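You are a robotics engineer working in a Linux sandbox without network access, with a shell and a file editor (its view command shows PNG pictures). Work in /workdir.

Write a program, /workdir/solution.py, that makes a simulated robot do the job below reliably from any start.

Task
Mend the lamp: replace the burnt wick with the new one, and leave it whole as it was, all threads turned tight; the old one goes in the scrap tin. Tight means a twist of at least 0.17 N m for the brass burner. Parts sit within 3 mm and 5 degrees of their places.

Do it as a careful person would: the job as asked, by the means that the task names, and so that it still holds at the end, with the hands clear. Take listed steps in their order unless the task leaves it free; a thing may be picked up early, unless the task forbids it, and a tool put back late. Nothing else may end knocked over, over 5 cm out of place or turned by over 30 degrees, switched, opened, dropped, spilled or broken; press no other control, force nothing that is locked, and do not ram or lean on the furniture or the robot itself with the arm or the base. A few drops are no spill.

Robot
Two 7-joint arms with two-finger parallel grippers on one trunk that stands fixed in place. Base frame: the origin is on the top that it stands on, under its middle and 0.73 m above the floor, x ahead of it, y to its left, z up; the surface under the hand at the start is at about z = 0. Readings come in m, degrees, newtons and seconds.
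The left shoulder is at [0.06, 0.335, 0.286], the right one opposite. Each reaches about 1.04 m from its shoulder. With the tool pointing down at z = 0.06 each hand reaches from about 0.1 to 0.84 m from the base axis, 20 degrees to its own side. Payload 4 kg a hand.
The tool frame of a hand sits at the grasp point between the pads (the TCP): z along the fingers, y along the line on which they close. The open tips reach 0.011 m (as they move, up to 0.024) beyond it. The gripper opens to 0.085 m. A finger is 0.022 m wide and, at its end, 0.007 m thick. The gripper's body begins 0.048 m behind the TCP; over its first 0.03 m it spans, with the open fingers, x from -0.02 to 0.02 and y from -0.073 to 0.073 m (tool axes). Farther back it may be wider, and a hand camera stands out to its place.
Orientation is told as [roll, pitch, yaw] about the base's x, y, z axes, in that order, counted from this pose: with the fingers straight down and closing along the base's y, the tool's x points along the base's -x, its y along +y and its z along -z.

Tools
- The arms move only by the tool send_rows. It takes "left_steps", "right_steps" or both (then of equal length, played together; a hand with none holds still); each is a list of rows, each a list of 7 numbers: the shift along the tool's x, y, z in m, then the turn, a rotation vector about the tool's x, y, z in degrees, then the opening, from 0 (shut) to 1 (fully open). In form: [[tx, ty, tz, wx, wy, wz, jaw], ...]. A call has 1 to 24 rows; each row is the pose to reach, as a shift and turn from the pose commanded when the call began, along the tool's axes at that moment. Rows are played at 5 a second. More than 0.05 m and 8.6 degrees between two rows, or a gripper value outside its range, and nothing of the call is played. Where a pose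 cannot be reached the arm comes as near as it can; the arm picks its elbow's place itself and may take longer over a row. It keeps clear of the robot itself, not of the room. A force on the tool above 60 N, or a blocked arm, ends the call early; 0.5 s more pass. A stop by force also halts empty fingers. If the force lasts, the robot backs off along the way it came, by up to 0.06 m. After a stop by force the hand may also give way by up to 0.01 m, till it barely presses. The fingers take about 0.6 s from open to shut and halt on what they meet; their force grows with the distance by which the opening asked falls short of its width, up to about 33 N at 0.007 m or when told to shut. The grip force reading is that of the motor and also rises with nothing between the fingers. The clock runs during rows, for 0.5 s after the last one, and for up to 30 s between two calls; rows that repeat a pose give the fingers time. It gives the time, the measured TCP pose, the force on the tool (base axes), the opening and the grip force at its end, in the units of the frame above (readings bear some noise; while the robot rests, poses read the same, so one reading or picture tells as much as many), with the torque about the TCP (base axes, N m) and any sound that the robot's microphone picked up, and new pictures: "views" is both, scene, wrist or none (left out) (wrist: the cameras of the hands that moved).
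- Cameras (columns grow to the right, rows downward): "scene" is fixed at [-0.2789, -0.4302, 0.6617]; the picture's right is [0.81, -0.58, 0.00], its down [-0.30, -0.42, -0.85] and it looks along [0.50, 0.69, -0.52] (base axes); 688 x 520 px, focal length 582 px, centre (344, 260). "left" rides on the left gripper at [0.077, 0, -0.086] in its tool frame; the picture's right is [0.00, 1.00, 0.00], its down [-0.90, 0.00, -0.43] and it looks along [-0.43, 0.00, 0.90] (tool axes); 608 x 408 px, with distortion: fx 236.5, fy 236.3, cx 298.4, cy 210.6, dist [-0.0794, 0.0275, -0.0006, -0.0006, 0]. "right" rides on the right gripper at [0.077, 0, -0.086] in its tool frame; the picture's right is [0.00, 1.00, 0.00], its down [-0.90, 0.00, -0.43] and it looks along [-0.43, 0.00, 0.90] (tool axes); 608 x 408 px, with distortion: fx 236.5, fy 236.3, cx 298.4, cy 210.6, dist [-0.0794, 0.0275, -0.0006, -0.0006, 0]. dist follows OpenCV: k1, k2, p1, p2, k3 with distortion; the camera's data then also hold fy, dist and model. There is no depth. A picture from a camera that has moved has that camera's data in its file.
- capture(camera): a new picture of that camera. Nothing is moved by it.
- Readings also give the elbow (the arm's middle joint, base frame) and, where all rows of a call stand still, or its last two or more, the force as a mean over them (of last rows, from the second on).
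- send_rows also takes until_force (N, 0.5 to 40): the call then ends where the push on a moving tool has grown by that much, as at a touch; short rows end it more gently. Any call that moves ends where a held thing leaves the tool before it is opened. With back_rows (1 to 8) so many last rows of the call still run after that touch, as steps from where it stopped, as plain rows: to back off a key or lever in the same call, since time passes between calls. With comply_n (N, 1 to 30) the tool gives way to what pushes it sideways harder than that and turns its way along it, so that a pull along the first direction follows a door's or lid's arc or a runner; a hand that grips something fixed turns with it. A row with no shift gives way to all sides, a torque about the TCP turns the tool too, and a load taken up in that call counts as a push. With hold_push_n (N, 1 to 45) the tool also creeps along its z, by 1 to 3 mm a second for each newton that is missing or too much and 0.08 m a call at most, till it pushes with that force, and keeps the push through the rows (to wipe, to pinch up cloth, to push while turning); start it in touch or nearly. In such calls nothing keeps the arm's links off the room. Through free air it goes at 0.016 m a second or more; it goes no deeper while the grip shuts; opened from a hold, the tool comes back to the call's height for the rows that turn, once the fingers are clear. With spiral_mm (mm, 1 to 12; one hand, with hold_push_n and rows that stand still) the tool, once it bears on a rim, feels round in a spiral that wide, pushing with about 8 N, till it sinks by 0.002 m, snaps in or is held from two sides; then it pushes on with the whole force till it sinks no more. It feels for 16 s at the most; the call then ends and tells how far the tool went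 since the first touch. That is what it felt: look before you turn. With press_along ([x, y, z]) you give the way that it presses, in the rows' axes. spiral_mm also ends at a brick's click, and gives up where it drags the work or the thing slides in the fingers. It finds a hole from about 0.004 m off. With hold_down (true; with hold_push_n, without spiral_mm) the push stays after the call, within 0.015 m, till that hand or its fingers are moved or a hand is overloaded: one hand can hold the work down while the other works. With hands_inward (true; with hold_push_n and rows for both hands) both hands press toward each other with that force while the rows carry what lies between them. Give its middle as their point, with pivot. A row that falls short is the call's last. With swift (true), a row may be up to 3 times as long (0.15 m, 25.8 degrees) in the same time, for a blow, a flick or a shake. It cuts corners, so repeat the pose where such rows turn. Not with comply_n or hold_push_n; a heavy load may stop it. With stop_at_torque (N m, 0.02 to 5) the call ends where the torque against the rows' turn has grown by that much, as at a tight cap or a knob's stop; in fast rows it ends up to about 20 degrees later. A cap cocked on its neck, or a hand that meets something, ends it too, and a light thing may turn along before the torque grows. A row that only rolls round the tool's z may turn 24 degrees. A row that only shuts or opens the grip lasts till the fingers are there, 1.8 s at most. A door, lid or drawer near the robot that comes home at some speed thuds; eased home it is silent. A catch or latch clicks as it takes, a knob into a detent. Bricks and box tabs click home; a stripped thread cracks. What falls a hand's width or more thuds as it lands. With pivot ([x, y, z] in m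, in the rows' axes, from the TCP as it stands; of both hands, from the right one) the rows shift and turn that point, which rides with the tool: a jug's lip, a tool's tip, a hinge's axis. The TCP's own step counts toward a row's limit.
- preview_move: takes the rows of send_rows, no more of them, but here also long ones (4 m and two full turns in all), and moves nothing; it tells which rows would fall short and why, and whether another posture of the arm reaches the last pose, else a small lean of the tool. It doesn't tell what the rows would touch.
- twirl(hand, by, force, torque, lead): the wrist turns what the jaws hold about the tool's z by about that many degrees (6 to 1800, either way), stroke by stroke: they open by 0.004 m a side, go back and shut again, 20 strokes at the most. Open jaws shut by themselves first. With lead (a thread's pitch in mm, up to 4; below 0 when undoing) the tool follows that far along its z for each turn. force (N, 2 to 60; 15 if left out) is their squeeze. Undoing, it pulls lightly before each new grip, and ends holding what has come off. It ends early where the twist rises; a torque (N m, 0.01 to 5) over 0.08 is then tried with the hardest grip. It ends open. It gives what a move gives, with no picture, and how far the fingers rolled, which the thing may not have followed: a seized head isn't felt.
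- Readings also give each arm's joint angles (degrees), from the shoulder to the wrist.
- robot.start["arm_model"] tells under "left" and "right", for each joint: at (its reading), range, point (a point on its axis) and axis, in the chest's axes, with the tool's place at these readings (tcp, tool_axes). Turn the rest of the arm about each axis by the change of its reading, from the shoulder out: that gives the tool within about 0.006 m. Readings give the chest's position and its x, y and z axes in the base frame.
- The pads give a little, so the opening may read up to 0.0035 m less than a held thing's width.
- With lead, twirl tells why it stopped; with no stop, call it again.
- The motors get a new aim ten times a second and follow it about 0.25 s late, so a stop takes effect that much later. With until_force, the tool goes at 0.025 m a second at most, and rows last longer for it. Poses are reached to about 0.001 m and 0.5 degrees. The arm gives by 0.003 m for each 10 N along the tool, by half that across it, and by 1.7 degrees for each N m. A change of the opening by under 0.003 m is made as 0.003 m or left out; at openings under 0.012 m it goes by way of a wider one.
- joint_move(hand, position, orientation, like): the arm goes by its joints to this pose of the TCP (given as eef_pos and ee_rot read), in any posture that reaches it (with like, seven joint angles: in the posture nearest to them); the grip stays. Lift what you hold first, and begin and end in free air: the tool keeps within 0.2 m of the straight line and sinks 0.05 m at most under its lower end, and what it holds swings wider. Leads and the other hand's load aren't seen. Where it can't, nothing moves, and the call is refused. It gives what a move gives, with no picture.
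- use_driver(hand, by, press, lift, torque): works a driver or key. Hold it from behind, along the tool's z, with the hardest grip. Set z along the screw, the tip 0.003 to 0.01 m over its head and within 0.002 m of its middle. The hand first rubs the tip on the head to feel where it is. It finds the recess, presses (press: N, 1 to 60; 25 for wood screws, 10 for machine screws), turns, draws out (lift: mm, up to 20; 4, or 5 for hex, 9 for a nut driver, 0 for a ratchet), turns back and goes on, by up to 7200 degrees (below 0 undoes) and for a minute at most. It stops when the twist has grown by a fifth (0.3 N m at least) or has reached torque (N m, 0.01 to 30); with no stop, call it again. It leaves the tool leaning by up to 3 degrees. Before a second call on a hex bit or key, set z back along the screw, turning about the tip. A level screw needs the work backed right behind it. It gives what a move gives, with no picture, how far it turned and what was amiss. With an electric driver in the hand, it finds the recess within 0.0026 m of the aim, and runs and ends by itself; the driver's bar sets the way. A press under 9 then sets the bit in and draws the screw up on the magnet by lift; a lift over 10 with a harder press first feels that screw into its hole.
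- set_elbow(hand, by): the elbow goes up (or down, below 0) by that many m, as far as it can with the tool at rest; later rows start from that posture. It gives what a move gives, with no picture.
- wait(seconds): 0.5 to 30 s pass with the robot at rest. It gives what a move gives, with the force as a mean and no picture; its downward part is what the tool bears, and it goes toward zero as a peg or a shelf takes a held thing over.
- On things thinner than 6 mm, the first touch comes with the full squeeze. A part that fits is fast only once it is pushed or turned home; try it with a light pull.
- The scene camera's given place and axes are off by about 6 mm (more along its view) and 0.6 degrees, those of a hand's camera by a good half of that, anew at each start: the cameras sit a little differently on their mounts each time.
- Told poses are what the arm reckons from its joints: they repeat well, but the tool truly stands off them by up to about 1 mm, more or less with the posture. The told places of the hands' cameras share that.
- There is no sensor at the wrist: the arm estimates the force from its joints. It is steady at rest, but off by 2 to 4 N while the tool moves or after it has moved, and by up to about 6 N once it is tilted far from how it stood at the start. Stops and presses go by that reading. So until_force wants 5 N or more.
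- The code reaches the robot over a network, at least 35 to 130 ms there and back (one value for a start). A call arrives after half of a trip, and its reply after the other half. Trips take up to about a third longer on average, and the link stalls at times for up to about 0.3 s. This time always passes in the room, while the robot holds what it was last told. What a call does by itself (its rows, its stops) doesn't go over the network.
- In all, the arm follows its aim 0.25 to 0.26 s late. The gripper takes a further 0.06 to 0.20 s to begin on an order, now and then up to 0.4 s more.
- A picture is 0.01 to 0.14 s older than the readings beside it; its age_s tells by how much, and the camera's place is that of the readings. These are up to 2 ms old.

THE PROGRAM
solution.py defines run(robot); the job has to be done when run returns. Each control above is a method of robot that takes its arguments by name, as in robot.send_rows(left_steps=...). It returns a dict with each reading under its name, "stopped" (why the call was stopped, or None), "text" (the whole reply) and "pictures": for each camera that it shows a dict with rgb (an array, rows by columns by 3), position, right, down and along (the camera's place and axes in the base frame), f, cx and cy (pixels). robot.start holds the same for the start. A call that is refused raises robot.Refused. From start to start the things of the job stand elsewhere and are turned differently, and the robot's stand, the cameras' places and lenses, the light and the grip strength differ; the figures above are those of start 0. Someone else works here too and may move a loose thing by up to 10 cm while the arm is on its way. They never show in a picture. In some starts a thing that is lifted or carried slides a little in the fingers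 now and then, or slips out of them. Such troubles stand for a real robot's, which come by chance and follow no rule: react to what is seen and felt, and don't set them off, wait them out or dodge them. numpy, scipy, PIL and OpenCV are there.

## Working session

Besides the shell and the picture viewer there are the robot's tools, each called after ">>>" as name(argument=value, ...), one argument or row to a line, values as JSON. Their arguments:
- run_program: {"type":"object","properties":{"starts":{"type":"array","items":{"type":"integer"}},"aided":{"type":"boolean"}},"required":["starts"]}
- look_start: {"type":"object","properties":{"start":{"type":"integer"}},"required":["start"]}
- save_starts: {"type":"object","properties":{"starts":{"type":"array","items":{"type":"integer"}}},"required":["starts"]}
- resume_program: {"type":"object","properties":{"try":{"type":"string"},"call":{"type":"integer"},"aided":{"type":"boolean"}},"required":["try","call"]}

Start 0 reads:
clock: 0.0
left_eef_pos: [0.3568, 0.4883, 0.4341]
left_ee_rot: [0.0, 0.1, 0.0]
left_wrist_force: [-0.1, 0.0, -0.1]
left_moment: [0.01, -0.01, -0.01]
left_finger_gap: 0.0851
left_grasp_force: 0.1
left_joint angles: [-5.1, 3.0, 25.1, 80.4, -1.3, 97.0, -150.0]
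left_elbow: [0.0841, 0.338, 0.706]
right_eef_pos: [0.4561, 0.058, 0.3723]
right_ee_rot: [0.0, 0.0, 0.0]
right_wrist_force: [0.0, 0.0, 0.0]
right_moment: [0.0, -0.01, 0.0]
right_finger_gap: 0.0851
right_grasp_force: 0.1
right_joint angles: [45.3, 35.5, 2.5, 44.6, -1.4, 99.9, 136.5]
right_elbow: [0.236, -0.16, 0.628]
chest position: [0.0003, -0.0001, 0.2859]
chest axes: [[1.0, 0.0004, 0.0], [-0.0004, 1.0, 0.0], [0.0, 0.0, 1.0]]
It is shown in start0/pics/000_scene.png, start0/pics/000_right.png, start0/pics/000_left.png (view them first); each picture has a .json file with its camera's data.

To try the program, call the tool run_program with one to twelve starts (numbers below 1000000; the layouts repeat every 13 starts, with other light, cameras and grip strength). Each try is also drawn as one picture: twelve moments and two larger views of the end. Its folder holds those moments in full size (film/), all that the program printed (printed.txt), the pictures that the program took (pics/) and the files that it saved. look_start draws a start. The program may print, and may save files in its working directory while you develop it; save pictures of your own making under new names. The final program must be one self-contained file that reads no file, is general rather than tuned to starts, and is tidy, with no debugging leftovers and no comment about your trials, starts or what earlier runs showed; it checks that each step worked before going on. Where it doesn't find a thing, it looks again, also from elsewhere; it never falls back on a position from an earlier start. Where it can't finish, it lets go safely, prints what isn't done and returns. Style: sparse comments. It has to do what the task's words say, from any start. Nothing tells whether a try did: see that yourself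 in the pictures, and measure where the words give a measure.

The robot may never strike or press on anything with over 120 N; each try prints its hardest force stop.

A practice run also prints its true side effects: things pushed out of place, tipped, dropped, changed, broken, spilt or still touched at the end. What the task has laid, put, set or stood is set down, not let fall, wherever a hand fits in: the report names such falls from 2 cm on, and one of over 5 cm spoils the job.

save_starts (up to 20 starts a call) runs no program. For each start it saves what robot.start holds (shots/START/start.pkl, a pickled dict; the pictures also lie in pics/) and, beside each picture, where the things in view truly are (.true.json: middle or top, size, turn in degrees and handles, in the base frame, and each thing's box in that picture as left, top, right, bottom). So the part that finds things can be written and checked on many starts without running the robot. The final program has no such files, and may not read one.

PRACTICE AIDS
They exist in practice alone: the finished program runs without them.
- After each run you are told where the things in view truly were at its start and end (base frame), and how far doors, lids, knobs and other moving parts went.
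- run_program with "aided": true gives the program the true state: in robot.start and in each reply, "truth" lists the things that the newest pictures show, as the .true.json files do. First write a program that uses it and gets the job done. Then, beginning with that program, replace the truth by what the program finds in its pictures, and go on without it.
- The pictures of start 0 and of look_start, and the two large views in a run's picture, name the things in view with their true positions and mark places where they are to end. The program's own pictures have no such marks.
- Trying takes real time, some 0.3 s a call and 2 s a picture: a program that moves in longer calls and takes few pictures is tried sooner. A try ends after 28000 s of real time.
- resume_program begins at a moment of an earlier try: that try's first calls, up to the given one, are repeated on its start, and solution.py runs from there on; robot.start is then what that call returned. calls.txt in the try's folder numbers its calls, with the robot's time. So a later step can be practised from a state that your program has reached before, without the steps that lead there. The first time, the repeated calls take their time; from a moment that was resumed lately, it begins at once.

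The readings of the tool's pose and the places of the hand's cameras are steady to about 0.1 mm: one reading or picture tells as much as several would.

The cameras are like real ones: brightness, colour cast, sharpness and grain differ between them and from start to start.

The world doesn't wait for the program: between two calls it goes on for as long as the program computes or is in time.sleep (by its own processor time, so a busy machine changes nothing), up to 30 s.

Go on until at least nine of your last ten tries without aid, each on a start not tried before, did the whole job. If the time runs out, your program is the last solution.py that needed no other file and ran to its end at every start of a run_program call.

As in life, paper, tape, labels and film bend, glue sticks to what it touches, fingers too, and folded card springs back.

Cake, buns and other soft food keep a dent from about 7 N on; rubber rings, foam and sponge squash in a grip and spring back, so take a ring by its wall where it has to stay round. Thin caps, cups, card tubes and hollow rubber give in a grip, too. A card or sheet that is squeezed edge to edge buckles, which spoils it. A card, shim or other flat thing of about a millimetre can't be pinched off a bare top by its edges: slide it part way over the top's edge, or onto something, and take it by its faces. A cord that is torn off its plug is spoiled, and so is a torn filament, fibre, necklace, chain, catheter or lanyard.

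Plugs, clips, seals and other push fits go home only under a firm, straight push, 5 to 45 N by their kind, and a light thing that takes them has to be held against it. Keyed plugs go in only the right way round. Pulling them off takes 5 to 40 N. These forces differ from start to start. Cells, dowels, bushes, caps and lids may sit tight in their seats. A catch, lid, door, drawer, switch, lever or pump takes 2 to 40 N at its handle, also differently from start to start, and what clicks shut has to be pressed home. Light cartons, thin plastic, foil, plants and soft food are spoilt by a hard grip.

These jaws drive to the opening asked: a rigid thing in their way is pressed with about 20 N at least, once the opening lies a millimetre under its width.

```bash
cd /workdir; ls -laR . | head -50; cat start0/pics/*.json; nproc; free -g; python3 -c "import cv2, scipy, numpy; print(cv2.__version__, scipy.__version__, numpy.__version__)"
```

```text
.:
total 16
drwxr-xr-x  4 agent agent 4096 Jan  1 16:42 .
drwxr-xr-x 22 root  root  4096 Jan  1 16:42 ..
drwxr-xr-x  2 agent agent 4096 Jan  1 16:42 pics
drwxr-xr-x  3 agent agent 4096 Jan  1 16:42 start0

./pics:
total 8
drwxr-xr-x 2 agent agent 4096 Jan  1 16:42 .
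drwxr-xr-x 4 agent agent 4096 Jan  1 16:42 ..

./start0:
total 12
drwxr-xr-x 3 agent agent 4096 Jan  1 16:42 .
drwxr-xr-x 4 agent agent 4096 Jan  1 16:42 ..
drwxr-xr-x 2 agent agent 4096 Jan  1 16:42 pics

./start0/pics:
total 1052
drwxr-xr-x 2 agent agent   4096 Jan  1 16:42 .
drwxr-xr-x 3 agent agent   4096 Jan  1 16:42 ..
-rw-r--r-- 1 agent agent    268 Jan  1  1970 000_left.json
-rw-r--r-- 1 agent agent 284159 Jan  1  1970 000_left.png
-rw-r--r-- 1 agent agent    273 Jan  1  1970 000_right.json
-rw-r--r-- 1 agent agent 275367 Jan  1  1970 000_right.png
-rw-r--r-- 1 agent agent    200 Jan  1  1970 000_scene.json
-rw-r--r-- 1 agent agent 491216 Jan  1  1970 000_scene.png
{"position": [0.2794, 0.488, 0.52], "right": [0.0008, 1.0, 0.0002], "down": [0.9028, -0.0009, 0.43], "along": [0.43, -0.0002, -0.9028], "f": 236.5, "cx": 298.4, "cy": 210.6, "fy": 236.3, "dist": [-0.0794, 0.0275, -0.0006, -0.0006, 0], "model": "radial", "age_s": 0.02}{"position": [0.3803, 0.0585, 0.4586], "right": [0.0012, 1.0, 0.0002], "down": [0.902, -0.001, 0.4316], "along": [0.4316, -0.0003, -0.902], "f": 236.5, "cx": 298.4, "cy": 210.6, "fy": 236.3, "dist": [-0.0794, 0.0275, -0.0006, -0.0006, 0], "model": "radial", "age_s": 0.025}{"position": [-0.2789, -0.4302, 0.6617], "right": [0.8116, -0.5842, 0.0], "down": [-0.3033, -0.4213, -0.8547], "along": [0.4993, 0.6937, -0.5191], "f": 581.5, "cx": 344.0, "cy": 260.0, "age_s": 0.024}2
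               total        used        free      shared  buff/cache   available
Mem:               3           0           3           0           0           3
Swap:              0           0           0
4.12.0 1.16.1 2.3.5
```

View /workdir/start0/pics/000_scene.png

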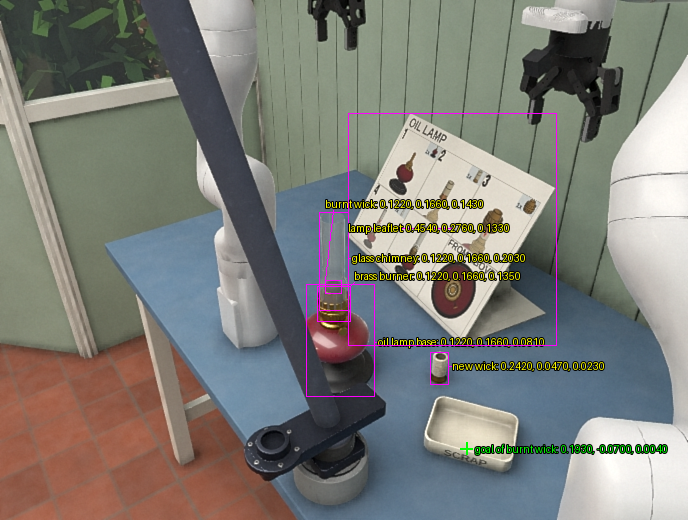

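View /workdir/start0/pics/000_right.png

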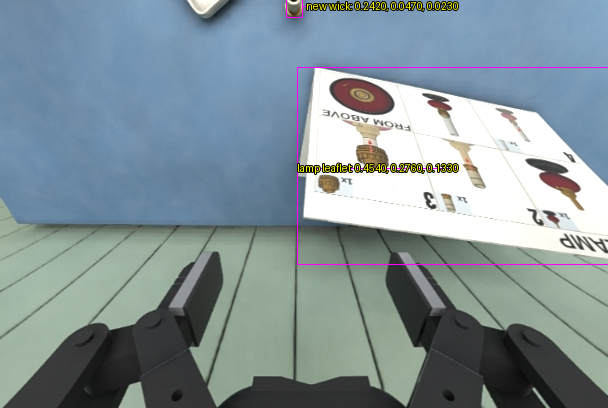

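View /workdir/start0/pics/000_left.png

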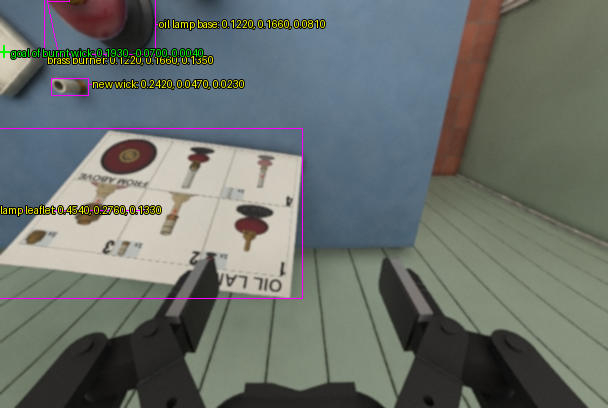

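>>> save_starts(
  starts=[0,1,2,3,4,5,6,7,8,9,10,11,12],
)

```text
shots/0: start.pkl, pics/000_scene.true.json, pics/000_right.true.json, pics/000_left.true.json
shots/1: start.pkl, pics/000_scene.true.json, pics/000_right.true.json, pics/000_left.true.json
shots/2: start.pkl, pics/000_scene.true.json, pics/000_right.true.json, pics/000_left.true.json
shots/3: start.pkl, pics/000_scene.true.json, pics/000_right.true.json, pics/000_left.true.json
shots/4: start.pkl, pics/000_scene.true.json, pics/000_right.true.json, pics/000_left.true.json
shots/5: start.pkl, pics/000_scene.true.json, pics/000_right.true.json, pics/000_left.true.json
shots/6: start.pkl, pics/000_scene.true.json, pics/000_right.true.json, pics/000_left.true.json
shots/7: start.pkl, pics/000_scene.true.json, pics/000_right.true.json, pics/000_left.true.json
shots/8: start.pkl, pics/000_scene.true.json, pics/000_right.true.json, pics/000_left.true.json
shots/9: start.pkl, pics/000_scene.true.json, pics/000_right.true.json, pics/000_left.true.json
shots/10: start.pkl, pics/000_scene.true.json, pics/000_right.true.json, pics/000_left.true.json
shots/11: start.pkl, pics/000_scene.true.json, pics/000_right.true.json, pics/000_left.true.json
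shots/12: start.pkl, pics/000_scene.true.json, pics/000_right.true.json, pics/000_left.true.json
```

>>> look_start(
  start=1,
)

```text
clock: 0.0
left_eef_pos: [0.3777, 0.3904, 0.4403]
left_ee_rot: [0.0, 0.0, 0.0]
left_wrist_force: [0.0, 0.0, 0.0]
left_moment: [0.0, -0.01, 0.01]
left_finger_gap: 0.0851
left_grasp_force: 0.0
left_joint angles: [69.8, 12.9, 101.9, 82.1, -12.8, 100.4, -149.9]
left_elbow: [0.1068, 0.2409, 0.695]
right_eef_pos: [0.4538, 0.0752, 0.3686]
right_ee_rot: [0.0, 0.0, 0.1]
right_wrist_force: [-0.2, 0.3, 0.0]
right_moment: [-0.04, -0.03, 0.01]
right_finger_gap: 0.0851
right_grasp_force: 0.1
right_joint angles: [45.2, 37.5, -1.2, 41.7, 0.8, 100.7, 134.0]
right_elbow: [0.2439, -0.152, 0.62]
chest position: [-0.0001, 0.0, 0.2857]
chest axes: [[1.0, 0.0, 0.0], [0.0, 1.0, 0.0], [0.0, 0.0, 1.0]]
head pan, tilt: [31.1, 66.5]
pictures: runs/002_start1/pics/000_scene.png, runs/002_start1/pics/000_right.png, runs/002_start1/pics/000_left.png
```

```bash
cd /workdir; cat shots/0/pics/000_scene.true.json; echo; python3 -c "
import pickle, json
import numpy as np
s=pickle.load(open('shots/0/start.pkl','rb'))
for k,v in s.items():
    if k!='pictures': print(k, v)
for k,v in s['pictures'].items():
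    print(k,{a:(b if a!='rgb' else b.shape) for a,b in v.items()})
for i in range(13):
    d=json.load(open(f'shots/{i}/pics/000_scene.true.json'))
    s=pickle.load(open(f'shots/{i}/start.pkl','rb'))
    print(i, s['left_eef_pos'], s['right_eef_pos'], s['pictures']['scene']['position'], s['pictures']['scene']['along'])
    print('   ', json.dumps(d)[:1500])
"
```

```text
{"time_s": 0.0, "things": [{"name": "oil lamp base", "centre": [0.122, 0.166, 0.081], "size": [0.128, 0.128, 0.162], "yaw": -65.0, "tilt": 0, "foot_top_z": [0.0, 0.162], "box": [306, 284, 374, 396]}, {"name": "new wick", "centre": [0.242, 0.047, 0.023], "size": [0.027, 0.027, 0.046], "yaw": 43.0, "tilt": 0, "foot_top_z": [0.0, 0.046], "box": [430, 352, 448, 384]}, {"name": "glass chimney", "centre": [0.122, 0.166, 0.203], "size": [0.043, 0.043, 0.15], "yaw": -65.0, "tilt": 0, "foot_top_z": [0.128, 0.278], "box": [319, 212, 348, 310]}, {"name": "brass burner", "centre": [0.122, 0.166, 0.135], "size": [0.051, 0.051, 0.046], "yaw": -65.0, "tilt": 0, "foot_top_z": [0.112, 0.158], "box": [317, 286, 350, 321]}, {"name": "burnt wick", "centre": [0.122, 0.166, 0.143], "size": [0.027, 0.027, 0.046], "yaw": -65.0, "tilt": 0, "foot_top_z": [0.12, 0.166], "box": [325, 280, 341, 293]}, {"name": "paraffin scrap", "top": [0.193, -0.07, 0.004], "size": [0.114, 0.084], "yaw": -56.0}, {"name": "lamp leaflet", "centre": [0.454, 0.276, 0.133], "size": [0.42, 0.193, 0.265], "yaw": -99.0, "tilt": 0, "foot_top_z": [0.0, 0.265], "box": [348, 113, 556, 345]}]}
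stopped None
text clock: 0.0
left_eef_pos: [0.3568, 0.4883, 0.4341]
left_ee_rot: [0.0, 0.1, 0.0]
left_wrist_force: [-0.1, 0.0, -0.1]
left_moment: [0.01, -0.01, -0.01]
left_finger_gap: 0.0851
left_grasp_force: 0.1
left_joint angles: [-5.1, 3.0, 25.1, 80.4, -1.3, 97.0, -150.0]
left_elbow: [0.0841, 0.338, 0.706]
right_eef_pos: [0.4561, 0.058, 0.3723]
right_ee_rot: [0.0, 0.0, 0.0]
right_wrist_force: [0.0, 0.0, 0.0]
right_moment: [0.0, -0.01, 0.0]
right_finger_gap: 0.0851
right_grasp_force: 0.1
right_joint angles: [45.3, 35.5, 2.5, 44.6, -1.4, 99.9, 136.5]
right_elbow: [0.236, -0.16, 0.628]
chest position: [0.0003, -0.0001, 0.2859]
chest axes: [[1.0, 0.0004, 0.0], [-0.0004, 1.0, 0.0], [0.0, 0.0, 1.0]]
clock 0.0
left_eef_pos [0.3568, 0.4883, 0.4341]
left_ee_rot [0.0, 0.1, 0.0]
left_wrist_force [-0.1, 0.0, -0.1]
left_moment [0.01, -0.01, -0.01]
left_finger_gap 0.0851
left_grasp_force 0.1
left_joint angles [-5.1, 3.0, 25.1, 80.4, -1.3, 97.0, -150.0]
left_elbow [0.0841, 0.338, 0.706]
right_eef_pos [0.4561, 0.058, 0.3723]
right_ee_rot [0.0, 0.0, 0.0]
right_wrist_force [0.0, 0.0, 0.0]
right_moment [0.0, -0.01, 0.0]
right_finger_gap 0.0851
right_grasp_force 0.1
right_joint angles [45.3, 35.5, 2.5, 44.6, -1.4, 99.9, 136.5]
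right_elbow [0.236, -0.16, 0.628]
chest position [0.0003, -0.0001, 0.2859]
chest axes [[1.0, 0.0004, 0.0], [-0.0004, 1.0, 0.0], [0.0, 0.0, 1.0]]
arm_model {'left': {'at': [-5.07, 2.98, 25.13, 80.38, -1.26, 97.04, -150.01], 'range': [[-175.0, 175.0], [-126.0, 126.0], [-175.0, 175.0], [2.0, 145.0], [-175.0, 175.0], [-117.0, 117.0], [-175.0, 175.0]], 'point': [[0.06, 0.33, -0.1283], [0.0595, 0.3354, 0.0], [0.0699, 0.3427, 0.2101], [0.084, 0.3381, 0.4201], [0.2664, 0.4361, 0.445], [0.3575, 0.4886, 0.4578], [0.3573, 0.4883, 0.2903]], 'axis': [[0.0, 0.0, -1.0], [-0.0883, 0.9961, 0.0], [0.0519, 0.0046, 0.9986], [-0.5024, 0.8643, 0.0221], [0.8596, 0.4966, 0.1204], [-0.5003, 0.8659, 0.0003], [-0.002, -0.0008, -1.0]], 'slides': [False, False, False, False, False, False, False], 'tcp': [0.357, 0.4882, 0.1483], 'tool_axes': [[-1.0, -0.0005, 0.002], [-0.0005, 1.0, -0.0008], [-0.002, -0.0008, -1.0]]}, 'right': {'at': [45.26, 35.54, 2.47, 44.62, -1.42, 99.91, 136.52], 'range': [[-175.0, 175.0], [-126.0, 126.0], [-175.0, 175.0], [2.0, 145.0], [-175.0, 175.0], [-117.0, 117.0], [-175.0, 175.0]], 'point': [[0.06, -0.33, -0.1283], [0.0638, -0.3338, 0.0], [0.1544, -0.2514, 0.1712], [0.2361, -0.1599, 0.3423], [0.3807, -0.0139, 0.3778], [0.4563, 0.058, 0.396], [0.4562, 0.058, 0.2285]], 'axis': [[0.0, 0.0, 1.0], [-0.7103, 0.7039, 0.0], [-0.4091, -0.4128, -0.8137], [-0.6849, 0.7282, -0.0251], [-0.7147, -0.6781, -0.1714], [-0.6882, 0.7255, -0.0006], [0.0001, 0.0009, 1.0]], 'slides': [False, False, False, False, False, False, False], 'tcp': [0.4562, 0.0579, 0.0865], 'tool_axes': [[-1.0, -0.0003, 0.0001], [-0.0003, 1.0, -0.0009], [-0.0001, -0.0009, -1.0]]}}
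scene {'position': array([-0.2789, -0.4302,  0.6617]), 'right': array([ 0.8116, -0.5842,  0.    ]), 'down': array([-0.3033, -0.4213, -0.8547]), 'along': array([ 0.4993,  0.6937, -0.5191]), 'f': 581.5, 'cx': 344.0, 'cy': 260.0, 'age_s': 0.024, 'rgb': (520, 688, 3)}
right {'position': array([0.3803, 0.0585, 0.4586]), 'right': array([1.2e-03, 1.0e+00, 2.0e-04]), 'down': array([ 0.902 , -0.001 ,  0.4316]), 'along': array([ 4.316e-01, -3.000e-04, -9.020e-01]), 'f': 236.5, 'cx': 298.4, 'cy': 210.6, 'fy': 236.3, 'dist': array([-0.0794,  0.0275, -0.0006, -0.0006,  0.    ]), 'model': 'radial', 'age_s': 0.025, 'rgb': (408, 608, 3)}
left {'position': array([0.2794, 0.488 , 0.52  ]), 'right': array([8.e-04, 1.e+00, 2.e-04]), 'down': array([ 9.028e-01, -9.000e-04,  4.300e-01]), 'along': array([ 4.300e-01, -2.000e-04, -9.028e-01]), 'f': 236.5, 'cx': 298.4, 'cy': 210.6, 'fy': 236.3, 'dist': array([-0.0794,  0.0275, -0.0006, -0.0006,  0.    ]), 'model': 'radial', 'age_s': 0.02, 'rgb': (408, 608, 3)}
0 [0.3568, 0.4883, 0.4341] [0.4561, 0.058, 0.3723] [-0.2789 -0.4302  0.6617] [ 0.4993  0.6937 -0.5191]
    {"time_s": 0.0, "things": [{"name": "oil lamp base", "centre": [0.122, 0.166, 0.081], "size": [0.128, 0.128, 0.162], "yaw": -65.0, "tilt": 0, "foot_top_z": [0.0, 0.162], "box": [306, 284, 374, 396]}, {"name": "new wick", "centre": [0.242, 0.047, 0.023], "size": [0.027, 0.027, 0.046], "yaw": 43.0, "tilt": 0, "foot_top_z": [0.0, 0.046], "box": [430, 352, 448, 384]}, {"name": "glass chimney", "centre": [0.122, 0.166, 0.203], "size": [0.043, 0.043, 0.15], "yaw": -65.0, "tilt": 0, "foot_top_z": [0.128, 0.278], "box": [319, 212, 348, 310]}, {"name": "brass burner", "centre": [0.122, 0.166, 0.135], "size": [0.051, 0.051, 0.046], "yaw": -65.0, "tilt": 0, "foot_top_z": [0.112, 0.158], "box": [317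, 286, 350, 321]}, {"name": "burnt wick", "centre": [0.122, 0.166, 0.143], "size": [0.027, 0.027, 0.046], "yaw": -65.0, "tilt": 0, "foot_top_z": [0.12, 0.166], "box": [325, 280, 341, 293]}, {"name": "paraffin scrap", "top": [0.193, -0.07, 0.004], "size": [0.114, 0.084], "yaw": -56.0}, {"name": "lamp leaflet", "centre": [0.454, 0.276, 0.133], "size": [0.42, 0.193, 0.265], "yaw": -99.0, "tilt": 0, "foot_top_z": [0.0, 0.265], "box": [348, 113, 556, 345]}]}
1 [0.3777, 0.3904, 0.4403] [0.4538, 0.0752, 0.3686] [-0.1076  0.0316  0.7969] [ 0.3419  0.2062 -0.9168]
    {"time_s": 0.0, "things": [{"name": "oil lamp base", "centre": [0.245, 0.257, 0.081], "size": [0.128, 0.128, 0.162], "yaw": -136.0, "tilt": 0, "foot_top_z": [0.0, 0.162], "box": [322, 202, 366, 256]}, {"name": "new wick", "centre": [0.128, 0.081, 0.023], "size": [0.027, 0.027, 0.046], "yaw": 145.0, "tilt": 0, "foot_top_z": [0.0, 0.046], "box": [373, 290, 384, 305]}, {"name": "glass chimney", "centre": [0.245, 0.257, 0.203], "size": [0.043, 0.043, 0.15], "yaw": -136.0, "tilt": 0, "foot_top_z": [0.128, 0.278], "box": [335, 167, 353, 218]}, {"name": "brass burner", "centre": [0.245, 0.257, 0.135], "size": [0.051, 0.051, 0.046], "yaw": -136.0, "tilt": 0, "foot_top_z": [0.112, 0.158], "box": [334, 200, 354, 223]}, {"name": "burnt wick", "centre": [0.245, 0.257, 0.143], "size": [0.027, 0.027, 0.046], "yaw": -136.0, "tilt": 0, "foot_top_z": [0.12, 0.166], "box": [339, 200, 349, 210]}, {"name": "paraffin scrap", "top": [0.054, 0.191, 0.004], "size": [0.114, 0.084], "yaw": -69.0}, {"name": "lamp leaflet", "centre": [0.342, 0.64, 0.133], "size": [0.42, 0.193, 0.265], "yaw": -109.0, "tilt": 0, "foot_top_z": [0.0, 0.265], "box": [202, 79, 322, 207]}]}
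2 [0.4125, 0.5047, 0.4106] [0.3742, 0.0353, 0.4427] [-0.3174 -0.2732  0.943 ] [ 0.5163  0.4226 -0.7449]
    {"time_s": 0.0, "things": [{"name": "oil lamp base", "centre": [0.13, 0.139, 0.081], "size": [0.128, 0.128, 0.162], "yaw": -127.0, "tilt": 0, "foot_top_z": [0.0, 0.162], "box": [303, 294, 361, 372]}, {"name": "new wick", "centre": [0.169, -0.094, 0.023], "size": [0.027, 0.027, 0.046], "yaw": -83.0, "tilt": 0, "foot_top_z": [0.0, 0.046], "box": [428, 380, 444, 403]}, {"name": "glass chimney", "centre": [0.13, 0.139, 0.203], "size": [0.043, 0.043, 0.15], "yaw": -127.0, "tilt": 0, "foot_top_z": [0.128, 0.278], "box": [316, 247, 339, 316]}, {"name": "brass burner", "centre": [0.13, 0.139, 0.135], "size": [0.051, 0.051, 0.046], "yaw": -127.0, "tilt": 0, "foot_top_z": [0.112, 0.158], "box": [315, 295, 342, 322]}, {"name": "burnt wick", "centre": [0.13, 0.139, 0.143], "size": [0.027, 0.027, 0.046], "yaw": -127.0, "tilt": 0, "foot_top_z": [0.12, 0.166], "box": [321, 291, 334, 304]}, {"name": "paraffin scrap", "top": [0.135, -0.2, 0.004], "size": [0.114, 0.084], "yaw": -96.0}, {"name": "lamp leaflet", "centre": [0.449, 0.289, 0.133], "size": [0.42, 0.193, 0.265], "yaw": -105.0, "tilt": 0, "foot_top_z": [0.0, 0.265], "box": [289, 90, 459, 300]}]}
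3 [0.3368, 0.4262, 0.4308] [0.4555, 0.0578, 0.3805] [-0.3364 -0.5398  0.5762] [ 0.5224  0.7187 -0.4588]
    {"time_s": 0.0, "things": [{"name": "oil lamp base", "centre": [0.172, 0.213, 0.081], "size": [0.128, 0.128, 0.162], "yaw": -99.0, "tilt": 0, "foot_top_z": [0.0, 0.162], "box": [302, 226, 366, 325]}, {"name": "new wick", "centre": [0.137, 0.011, 0.023], "size": [0.027, 0.027, 0.046], "yaw": -180.0, "tilt": 0, "foot_top_z": [0.0, 0.046], "box": [377, 341, 394, 374]}, {"name": "glass chimney", "centre": [0.172, 0.213, 0.203], "size": [0.043, 0.043, 0.15], "yaw": -99.0, "tilt": 0, "foot_top_z": [0.128, 0.278], "box": [318, 160, 343, 247]}, {"name": "brass burner", "centre": [0.172, 0.213, 0.135], "size": [0.051, 0.051, 0.046], "yaw": -99.0, "tilt": 0, "foot_top_z": [0.112, 0.158], "box": [316, 228, 345, 259]}, {"name": "burnt wick", "centre": [0.172, 0.213, 0.143], "size": [0.027, 0.027, 0.046], "yaw": -99.0, "tilt": 0, "foot_top_z": [0.12, 0.166], "box": [324, 223, 337, 233]}, {"name": "paraffin scrap", "top": [0.135, -0.2, 0.004], "size": [0.114, 0.084], "yaw": -96.0}, {"name": "lamp leaflet", "centre": [0.439, 0.427, 0.133], "size": [0.42, 0.193, 0.265], "yaw": -95.0, "tilt": 0, "foot_top_z": [0.0, 0.265], "box": [297, 100, 462, 279]}]}
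4 [0.3305, 0.4976, 0.4606] [0.3721, 0.055, 0.4017] [0.8519 0.5847 0.7418] [-0.7015 -0.4195 -0.5762]
    {"time_s": 0.0, "things": [{"name": "oil lamp base", "centre": [0.151, 0.041, 0.081], "size": [0.128, 0.128, 0.162], "yaw": 136.0, "tilt": 0, "foot_top_z": [0.0, 0.162], "box": [235, 235, 316, 349]}, {"name": "new wick", "centre": [0.039, 0.216, 0.023], "size": [0.027, 0.027, 0.046], "yaw": -168.0, "tilt": 0, "foot_top_z": [0.0, 0.046], "box": [397, 293, 414, 325]}, {"name": "glass chimney", "centre": [0.151, 0.041, 0.203], "size": [0.043, 0.043, 0.15], "yaw": 136.0, "tilt": 0, "foot_top_z": [0.128, 0.278], "box": [252, 161, 285, 261]}, {"name": "brass burner", "centre": [0.151, 0.041, 0.135], "size": [0.051, 0.051, 0.046], "yaw": 136.0, "tilt": 0, "foot_top_z": [0.112, 0.158], "box": [254, 236, 289, 273]}, {"name": "burnt wick", "centre": [0.151, 0.041, 0.143], "size": [0.027, 0.027, 0.046], "yaw": 136.0, "tilt": 0, "foot_top_z": [0.12, 0.166], "box": [262, 231, 278, 244]}, {"name": "paraffin scrap", "top": [0.226, 0.296, 0.004], "size": [0.114, 0.084], "yaw": -112.0}]}
5 [0.3031, 0.3454, 0.4108] [0.3754, 0.0128, 0.4676] [-0.038  -0.3418  0.9076] [ 0.1543  0.5582 -0.8152]
    {"time_s": 0.0, "things": [{"name": "oil lamp base", "centre": [0.176, 0.165, 0.081], "size": [0.128, 0.128, 0.162], "yaw": -95.0, "tilt": 0, "foot_top_z": [0.0, 0.162], "box": [349, 247, 414, 328]}, {"name": "new wick", "centre": [0.161, 0.056, 0.023], "size": [0.027, 0.027, 0.046], "yaw": -25.0, "tilt": 0, "foot_top_z": [0.0, 0.046], "box": [383, 332, 399, 356]}, {"name": "glass chimney", "centre": [0.176, 0.165, 0.203], "size": [0.043, 0.043, 0.15], "yaw": -95.0, "tilt": 0, "foot_top_z": [0.128, 0.278], "box": [374, 198, 404, 270]}, {"name": "brass burner", "centre": [0.176, 0.165, 0.135], "size":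 [0.051, 0.051, 0.046], "yaw": -95.0, "tilt": 0, "foot_top_z": [0.112, 0.158], "box": [371, 245, 400, 277]}, {"name": "burnt wick", "centre": [0.176, 0.165, 0.143], "size": [0.027, 0.027, 0.046], "yaw": -95.0, "tilt": 0, "foot_top_z": [0.12, 0.166], "box": [380, 244, 394, 257]}, {"name": "paraffin scrap", "top": [0.135, -0.1, 0.004], "size": [0.114, 0.084], "yaw": -96.0}, {"name": "lamp leaflet", "centre": [0.41, 0.438, 0.133], "size": [0.42, 0.193, 0.265], "yaw": -77.0, "tilt": 0, "foot_top_z": [0.0, 0.265], "box": [362, 27, 559, 260]}]}
6 [0.3753, -0.0287, 0.4646] [0.3309, -0.4305, 0.4554] [0.4165 0.7055 0.4518] [-0.2926 -0.8996 -0.3241]
    {"time_s": 0.0, "things": [{"name": "oil lamp base", "centre": [0.019, -0.15, 0.081], "size": [0.128, 0.128, 0.162], "yaw": 45.0, "tilt": 0, "foot_top_z": [0.0, 0.162], "box": [375, 229, 462, 359]}, {"name": "new wick", "centre": [0.147, -0.03, 0.023], "size": [0.027, 0.027, 0.046], "yaw": -10.0, "tilt": 0, "foot_top_z": [0.0, 0.046], "box": [353, 354, 374, 397]}, {"name": "glass chimney", "centre": [0.019, -0.15, 0.203], "size": [0.043, 0.043, 0.15], "yaw": 45.0, "tilt": 0, "foot_top_z": [0.128, 0.278], "box": [409, 144, 443, 255]}, {"name": "brass burner", "centre": [0.019, -0.15, 0.135], "size": [0.051, 0.051, 0.046], "yaw": 45.0, "tilt": 0, "foot_top_z": [0.112, 0.158], "box": [405, 231, 443, 270]}, {"name": "burnt wick", "centre": [0.019, -0.15, 0.143], "size": [0.027, 0.027, 0.046], "yaw": 45.0, "tilt": 0, "foot_top_z": [0.12, 0.166], "box": [417, 226, 434, 236]}, {"name": "paraffin scrap", "top": [0.015, 0.15, 0.004], "size": [0.114, 0.084], "yaw": 84.0}]}
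7 [0.295, 0.4572, 0.4276] [0.3687, 0.0744, 0.3429] [-0.4552  0.5822  0.8685] [ 0.5865 -0.381  -0.7147]
    {"time_s": 0.0, "things": [{"name": "oil lamp base", "centre": [0.208, 0.181, 0.081], "size": [0.128, 0.128, 0.162], "yaw": -126.0, "tilt": 0, "foot_top_z": [0.0, 0.162], "box": [326, 220, 364, 308]}, {"name": "new wick", "centre": [0.016, 0.131, 0.023], "size": [0.027, 0.027, 0.046], "yaw": -67.0, "tilt": 0, "foot_top_z": [0.0, 0.046], "box": [403, 318, 419, 344]}, {"name": "glass chimney", "centre": [0.208, 0.181, 0.203], "size": [0.043, 0.043, 0.15], "yaw": -126.0, "tilt": 0, "foot_top_z": [0.128, 0.278], "box": [323, 168, 342, 242]}, {"name": "brass burner", "centre": [0.208, 0.181, 0.135], "size": [0.051, 0.051, 0.046], "yaw": -126.0, "tilt": 0, "foot_top_z": [0.112, 0.158], "box": [323, 221, 344, 251]}, {"name": "burnt wick", "centre": [0.208, 0.181, 0.143], "size": [0.027, 0.027, 0.046], "yaw": -126.0, "tilt": 0, "foot_top_z": [0.12, 0.166], "box": [324, 217, 337, 229]}, {"name": "paraffin scrap", "top": [0.135, -0.1, 0.004], "size": [0.114, 0.084], "yaw": -96.0}, {"name": "lamp leaflet", "centre": [0.304, 0.513, 0.133], "size": [0.42, 0.193, 0.265], "yaw": -76.0, "tilt": 0, "foot_top_z": [0.0, 0.265], "box": [0, 145, 265, 429]}, {"name": "scrap tin", "centre": [0.135, -0.1, 0.013], "size": [0.12, 0.09, 0.026], "yaw": -96.0, "tilt": 0, "foot_top_z": [0.0, 0.026], "box": [431, 222, 495, 261]}]}
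8 [0.4121, 0.4668, 0.4059] [0.3758, 0.0176, 0.3997] [-0.0978  0.0112  0.7985] [ 0.4158  0.0751 -0.9063]
    {"time_s": 0.0, "things": [{"name": "oil lamp base", "centre": [0.142, 0.189, 0.081], "size": [0.128, 0.128, 0.162], "yaw": -93.0, "tilt": 0, "foot_top_z": [0.0, 0.162], "box": [270, 264, 318, 315]}, {"name": "glass chimney", "centre": [0.142, 0.189, 0.203], "size": [0.043, 0.043, 0.15], "yaw": -93.0, "tilt": 0, "foot_top_z": [0.128, 0.278], "box": [266, 240, 296, 284]}, {"name": "brass burner", "centre": [0.142, 0.189, 0.135], "size": [0.051, 0.051, 0.046], "yaw": -93.0, "tilt": 0, "foot_top_z": [0.112, 0.158], "box": [276, 263, 299, 287]}, {"name": "burnt wick", "centre": [0.142, 0.189, 0.143], "size": [0.027, 0.027, 0.046], "yaw": -93.0, "tilt": 0, "foot_top_z": [0.12, 0.166], "box": [280, 265, 291, 276]}, {"name": "paraffin scrap", "top": [0.135, -0.1, 0.004], "size": [0.114, 0.084], "yaw": -96.0}, {"name": "lamp leaflet", "centre": [0.453, 0.419, 0.133], "size": [0.42, 0.193, 0.265], "yaw": -105.0, "tilt": 0, "foot_top_z": [0.0, 0.265], "box": [168, 86, 322, 237]}]}
9 [0.3305, 0.1801, 0.4305] [0.3436, -0.1523, 0.465] [-0.1842  0.7222  0.7917] [ 0.3336 -0.6835 -0.6493]
    {"time_s": 0.0, "things": [{"name": "oil lamp base", "centre": [0.153, 0.079, 0.081], "size": [0.128, 0.128, 0.162], "yaw": -129.0, "tilt": 0, "foot_top_z": [0.0, 0.162], "box": [307, 254, 367, 356]}, {"name": "new wick", "centre": [0.048, -0.164, 0.023], "size": [0.027, 0.027, 0.046], "yaw": -17.0, "tilt": 0, "foot_top_z": [0.0, 0.046], "box": [430, 240, 446, 267]}, {"name": "glass chimney", "centre": [0.153, 0.079, 0.203], "size": [0.043, 0.043, 0.15], "yaw": -129.0, "tilt": 0, "foot_top_z": [0.128, 0.278], "box": [313, 188, 341, 281]}, {"name": "brass burner", "centre": [0.153, 0.079, 0.135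], "size": [0.051, 0.051, 0.046], "yaw": -129.0, "tilt": 0, "foot_top_z": [0.112, 0.158], "box": [310, 255, 344, 290]}, {"name": "burnt wick", "centre": [0.153, 0.079, 0.143], "size": [0.027, 0.027, 0.046], "yaw": -129.0, "tilt": 0, "foot_top_z": [0.12, 0.166], "box": [319, 250, 334, 264]}, {"name": "paraffin scrap", "top": [0.178, -0.177, 0.004], "size": [0.114, 0.084], "yaw": -7.0}, {"name": "lamp leaflet", "centre": [0.458, 0.258, 0.133], "size": [0.42, 0.193, 0.265], "yaw": -84.0, "tilt": 0, "foot_top_z": [0.0, 0.265], "box": [0, 133, 225, 468]}]}
10 [0.4592, 0.0306, 0.4395] [0.332, -0.3188, 0.4284] [-0.453   0.8308  1.096 ] [ 0.4092 -0.619  -0.6704]
    {"time_s": 0.0, "things": [{"name": "oil lamp base", "centre": [0.328, -0.057, 0.081], "size": [0.128, 0.128, 0.162], "yaw": -85.0, "tilt": 0, "foot_top_z": [0.0, 0.162], "box": [240, 219, 297, 296]}, {"name": "new wick", "centre": [0.158, -0.121, 0.023], "size": [0.027, 0.027, 0.046], "yaw": -114.0, "tilt": 0, "foot_top_z": [0.0, 0.046], "box": [340, 271, 352, 293]}, {"name": "glass chimney", "centre": [0.328, -0.057, 0.203], "size": [0.043, 0.043, 0.15], "yaw": -85.0, "tilt": 0, "foot_top_z": [0.128, 0.278], "box": [250, 172, 274, 237]}, {"name": "brass burner", "centre": [0.328, -0.057, 0.135], "size": [0.051, 0.051, 0.046], "yaw": -85.0, "tilt": 0, "foot_top_z": [0.112, 0.158], "box": [252, 221, 276, 245]}, {"name": "burnt wick", "centre": [0.328, -0.057, 0.143], "size": [0.027, 0.027, 0.046], "yaw": -85.0, "tilt": 0, "foot_top_z": [0.12, 0.166], "box": [258, 216, 269, 226]}, {"name": "paraffin scrap", "top": [0.02, -0.17, 0.004], "size": [0.114, 0.084], "yaw": 73.0}]}
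11 [0.3673, 0.5082, 0.411] [0.3756, 0.0183, 0.4445] [-0.2603 -0.4775  0.8172] [ 0.4249  0.6162 -0.6631]
    {"time_s": 0.0, "things": [{"name": "oil lamp base", "centre": [0.135, 0.187, 0.081], "size": [0.128, 0.128, 0.162], "yaw": -68.0, "tilt": 0, "foot_top_z": [0.0, 0.162], "box": [293, 254, 351, 334]}, {"name": "new wick", "centre": [0.208, -0.036, 0.023], "size": [0.027, 0.027, 0.046], "yaw": -48.0, "tilt": 0, "foot_top_z": [0.0, 0.046], "box": [407, 344, 422, 369]}, {"name": "glass chimney", "centre": [0.135, 0.187, 0.203], "size": [0.043, 0.043, 0.15], "yaw": -68.0, "tilt": 0, "foot_top_z": [0.128, 0.278], "box": [308, 202, 331, 272]}, {"name": "brass burner", "centre": [0.135, 0.187, 0.135], "size": [0.051, 0.051, 0.046], "yaw": -68.0, "tilt": 0, "foot_top_z": [0.112, 0.158], "box": [308, 255, 333, 281]}, {"name": "burnt wick", "centre": [0.135, 0.187, 0.143], "size": [0.027, 0.027, 0.046], "yaw": -68.0, "tilt": 0, "foot_top_z": [0.12, 0.166], "box": [314, 251, 326, 261]}, {"name": "paraffin scrap", "top": [0.135, -0.2, 0.004], "size": [0.114, 0.084], "yaw": -96.0}, {"name": "lamp leaflet", "centre": [0.379, 0.278, 0.133], "size": [0.42, 0.193, 0.265], "yaw": -76.0, "tilt": 0, "foot_top_z": [0.0, 0.265], "box": [299, 119, 489, 310]}]}
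12 [0.453, 0.0756, 0.3427] [0.3967, -0.2321, 0.377] [-0.4116 -0.3858  0.7278] [ 0.6562  0.4186 -0.6278]
    {"time_s": 0.0, "things": [{"name": "oil lamp base", "centre": [0.141, 0.033, 0.081], "size": [0.128, 0.128, 0.162], "yaw": -70.0, "tilt": 0, "foot_top_z": [0.0, 0.162], "box": [259, 269, 343, 389]}, {"name": "new wick", "centre": [0.24, -0.162, 0.023], "size": [0.027, 0.027, 0.046], "yaw": 161.0, "tilt": 0, "foot_top_z": [0.0, 0.046], "box": [438, 339, 459, 374]}, {"name": "glass chimney", "centre": [0.141, 0.033, 0.203], "size": [0.043, 0.043, 0.15], "yaw": -70.0, "tilt": 0, "foot_top_z": [0.128, 0.278], "box": [277, 192, 312, 299]}, {"name": "brass burner", "centre": [0.141, 0.033, 0.135], "size": [0.051, 0.051, 0.046], "yaw": -70.0, "tilt": 0, "foot_top_z": [0.112, 0.158], "box": [278, 271, 315, 310]}, {"name": "burnt wick", "centre": [0.141, 0.033, 0.143], "size": [0.027, 0.027, 0.046], "yaw": -70.0, "tilt": 0, "foot_top_z": [0.12, 0.166], "box": [287, 265, 304, 280]}, {"name": "paraffin scrap", "top": [0.067, -0.148, 0.004], "size": [0.114, 0.084], "yaw": -2.0}, {"name": "lamp leaflet", "centre": [0.462, 0.258, 0.133], "size": [0.42, 0.193, 0.265], "yaw": -107.0, "tilt": 0, "foot_top_z": [0.0, 0.265], "box": [200, 38, 412, 282]}]}
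```

```bash
cd /workdir; mkdir -p tmp; python3 -c "
from PIL import Image
ims=[Image.open(f'shots/{i}/pics/000_scene.png') for i in range(13)]
for k in range(2):
    W=Image.new('RGB',(688*3,520*2))
    for j in range(6):
        W.paste(ims[1+k*6+j],((j%3)*688,(j//3)*520))
    W.save(f'tmp/m{k}.png')
"
```

```text
(no output)
```

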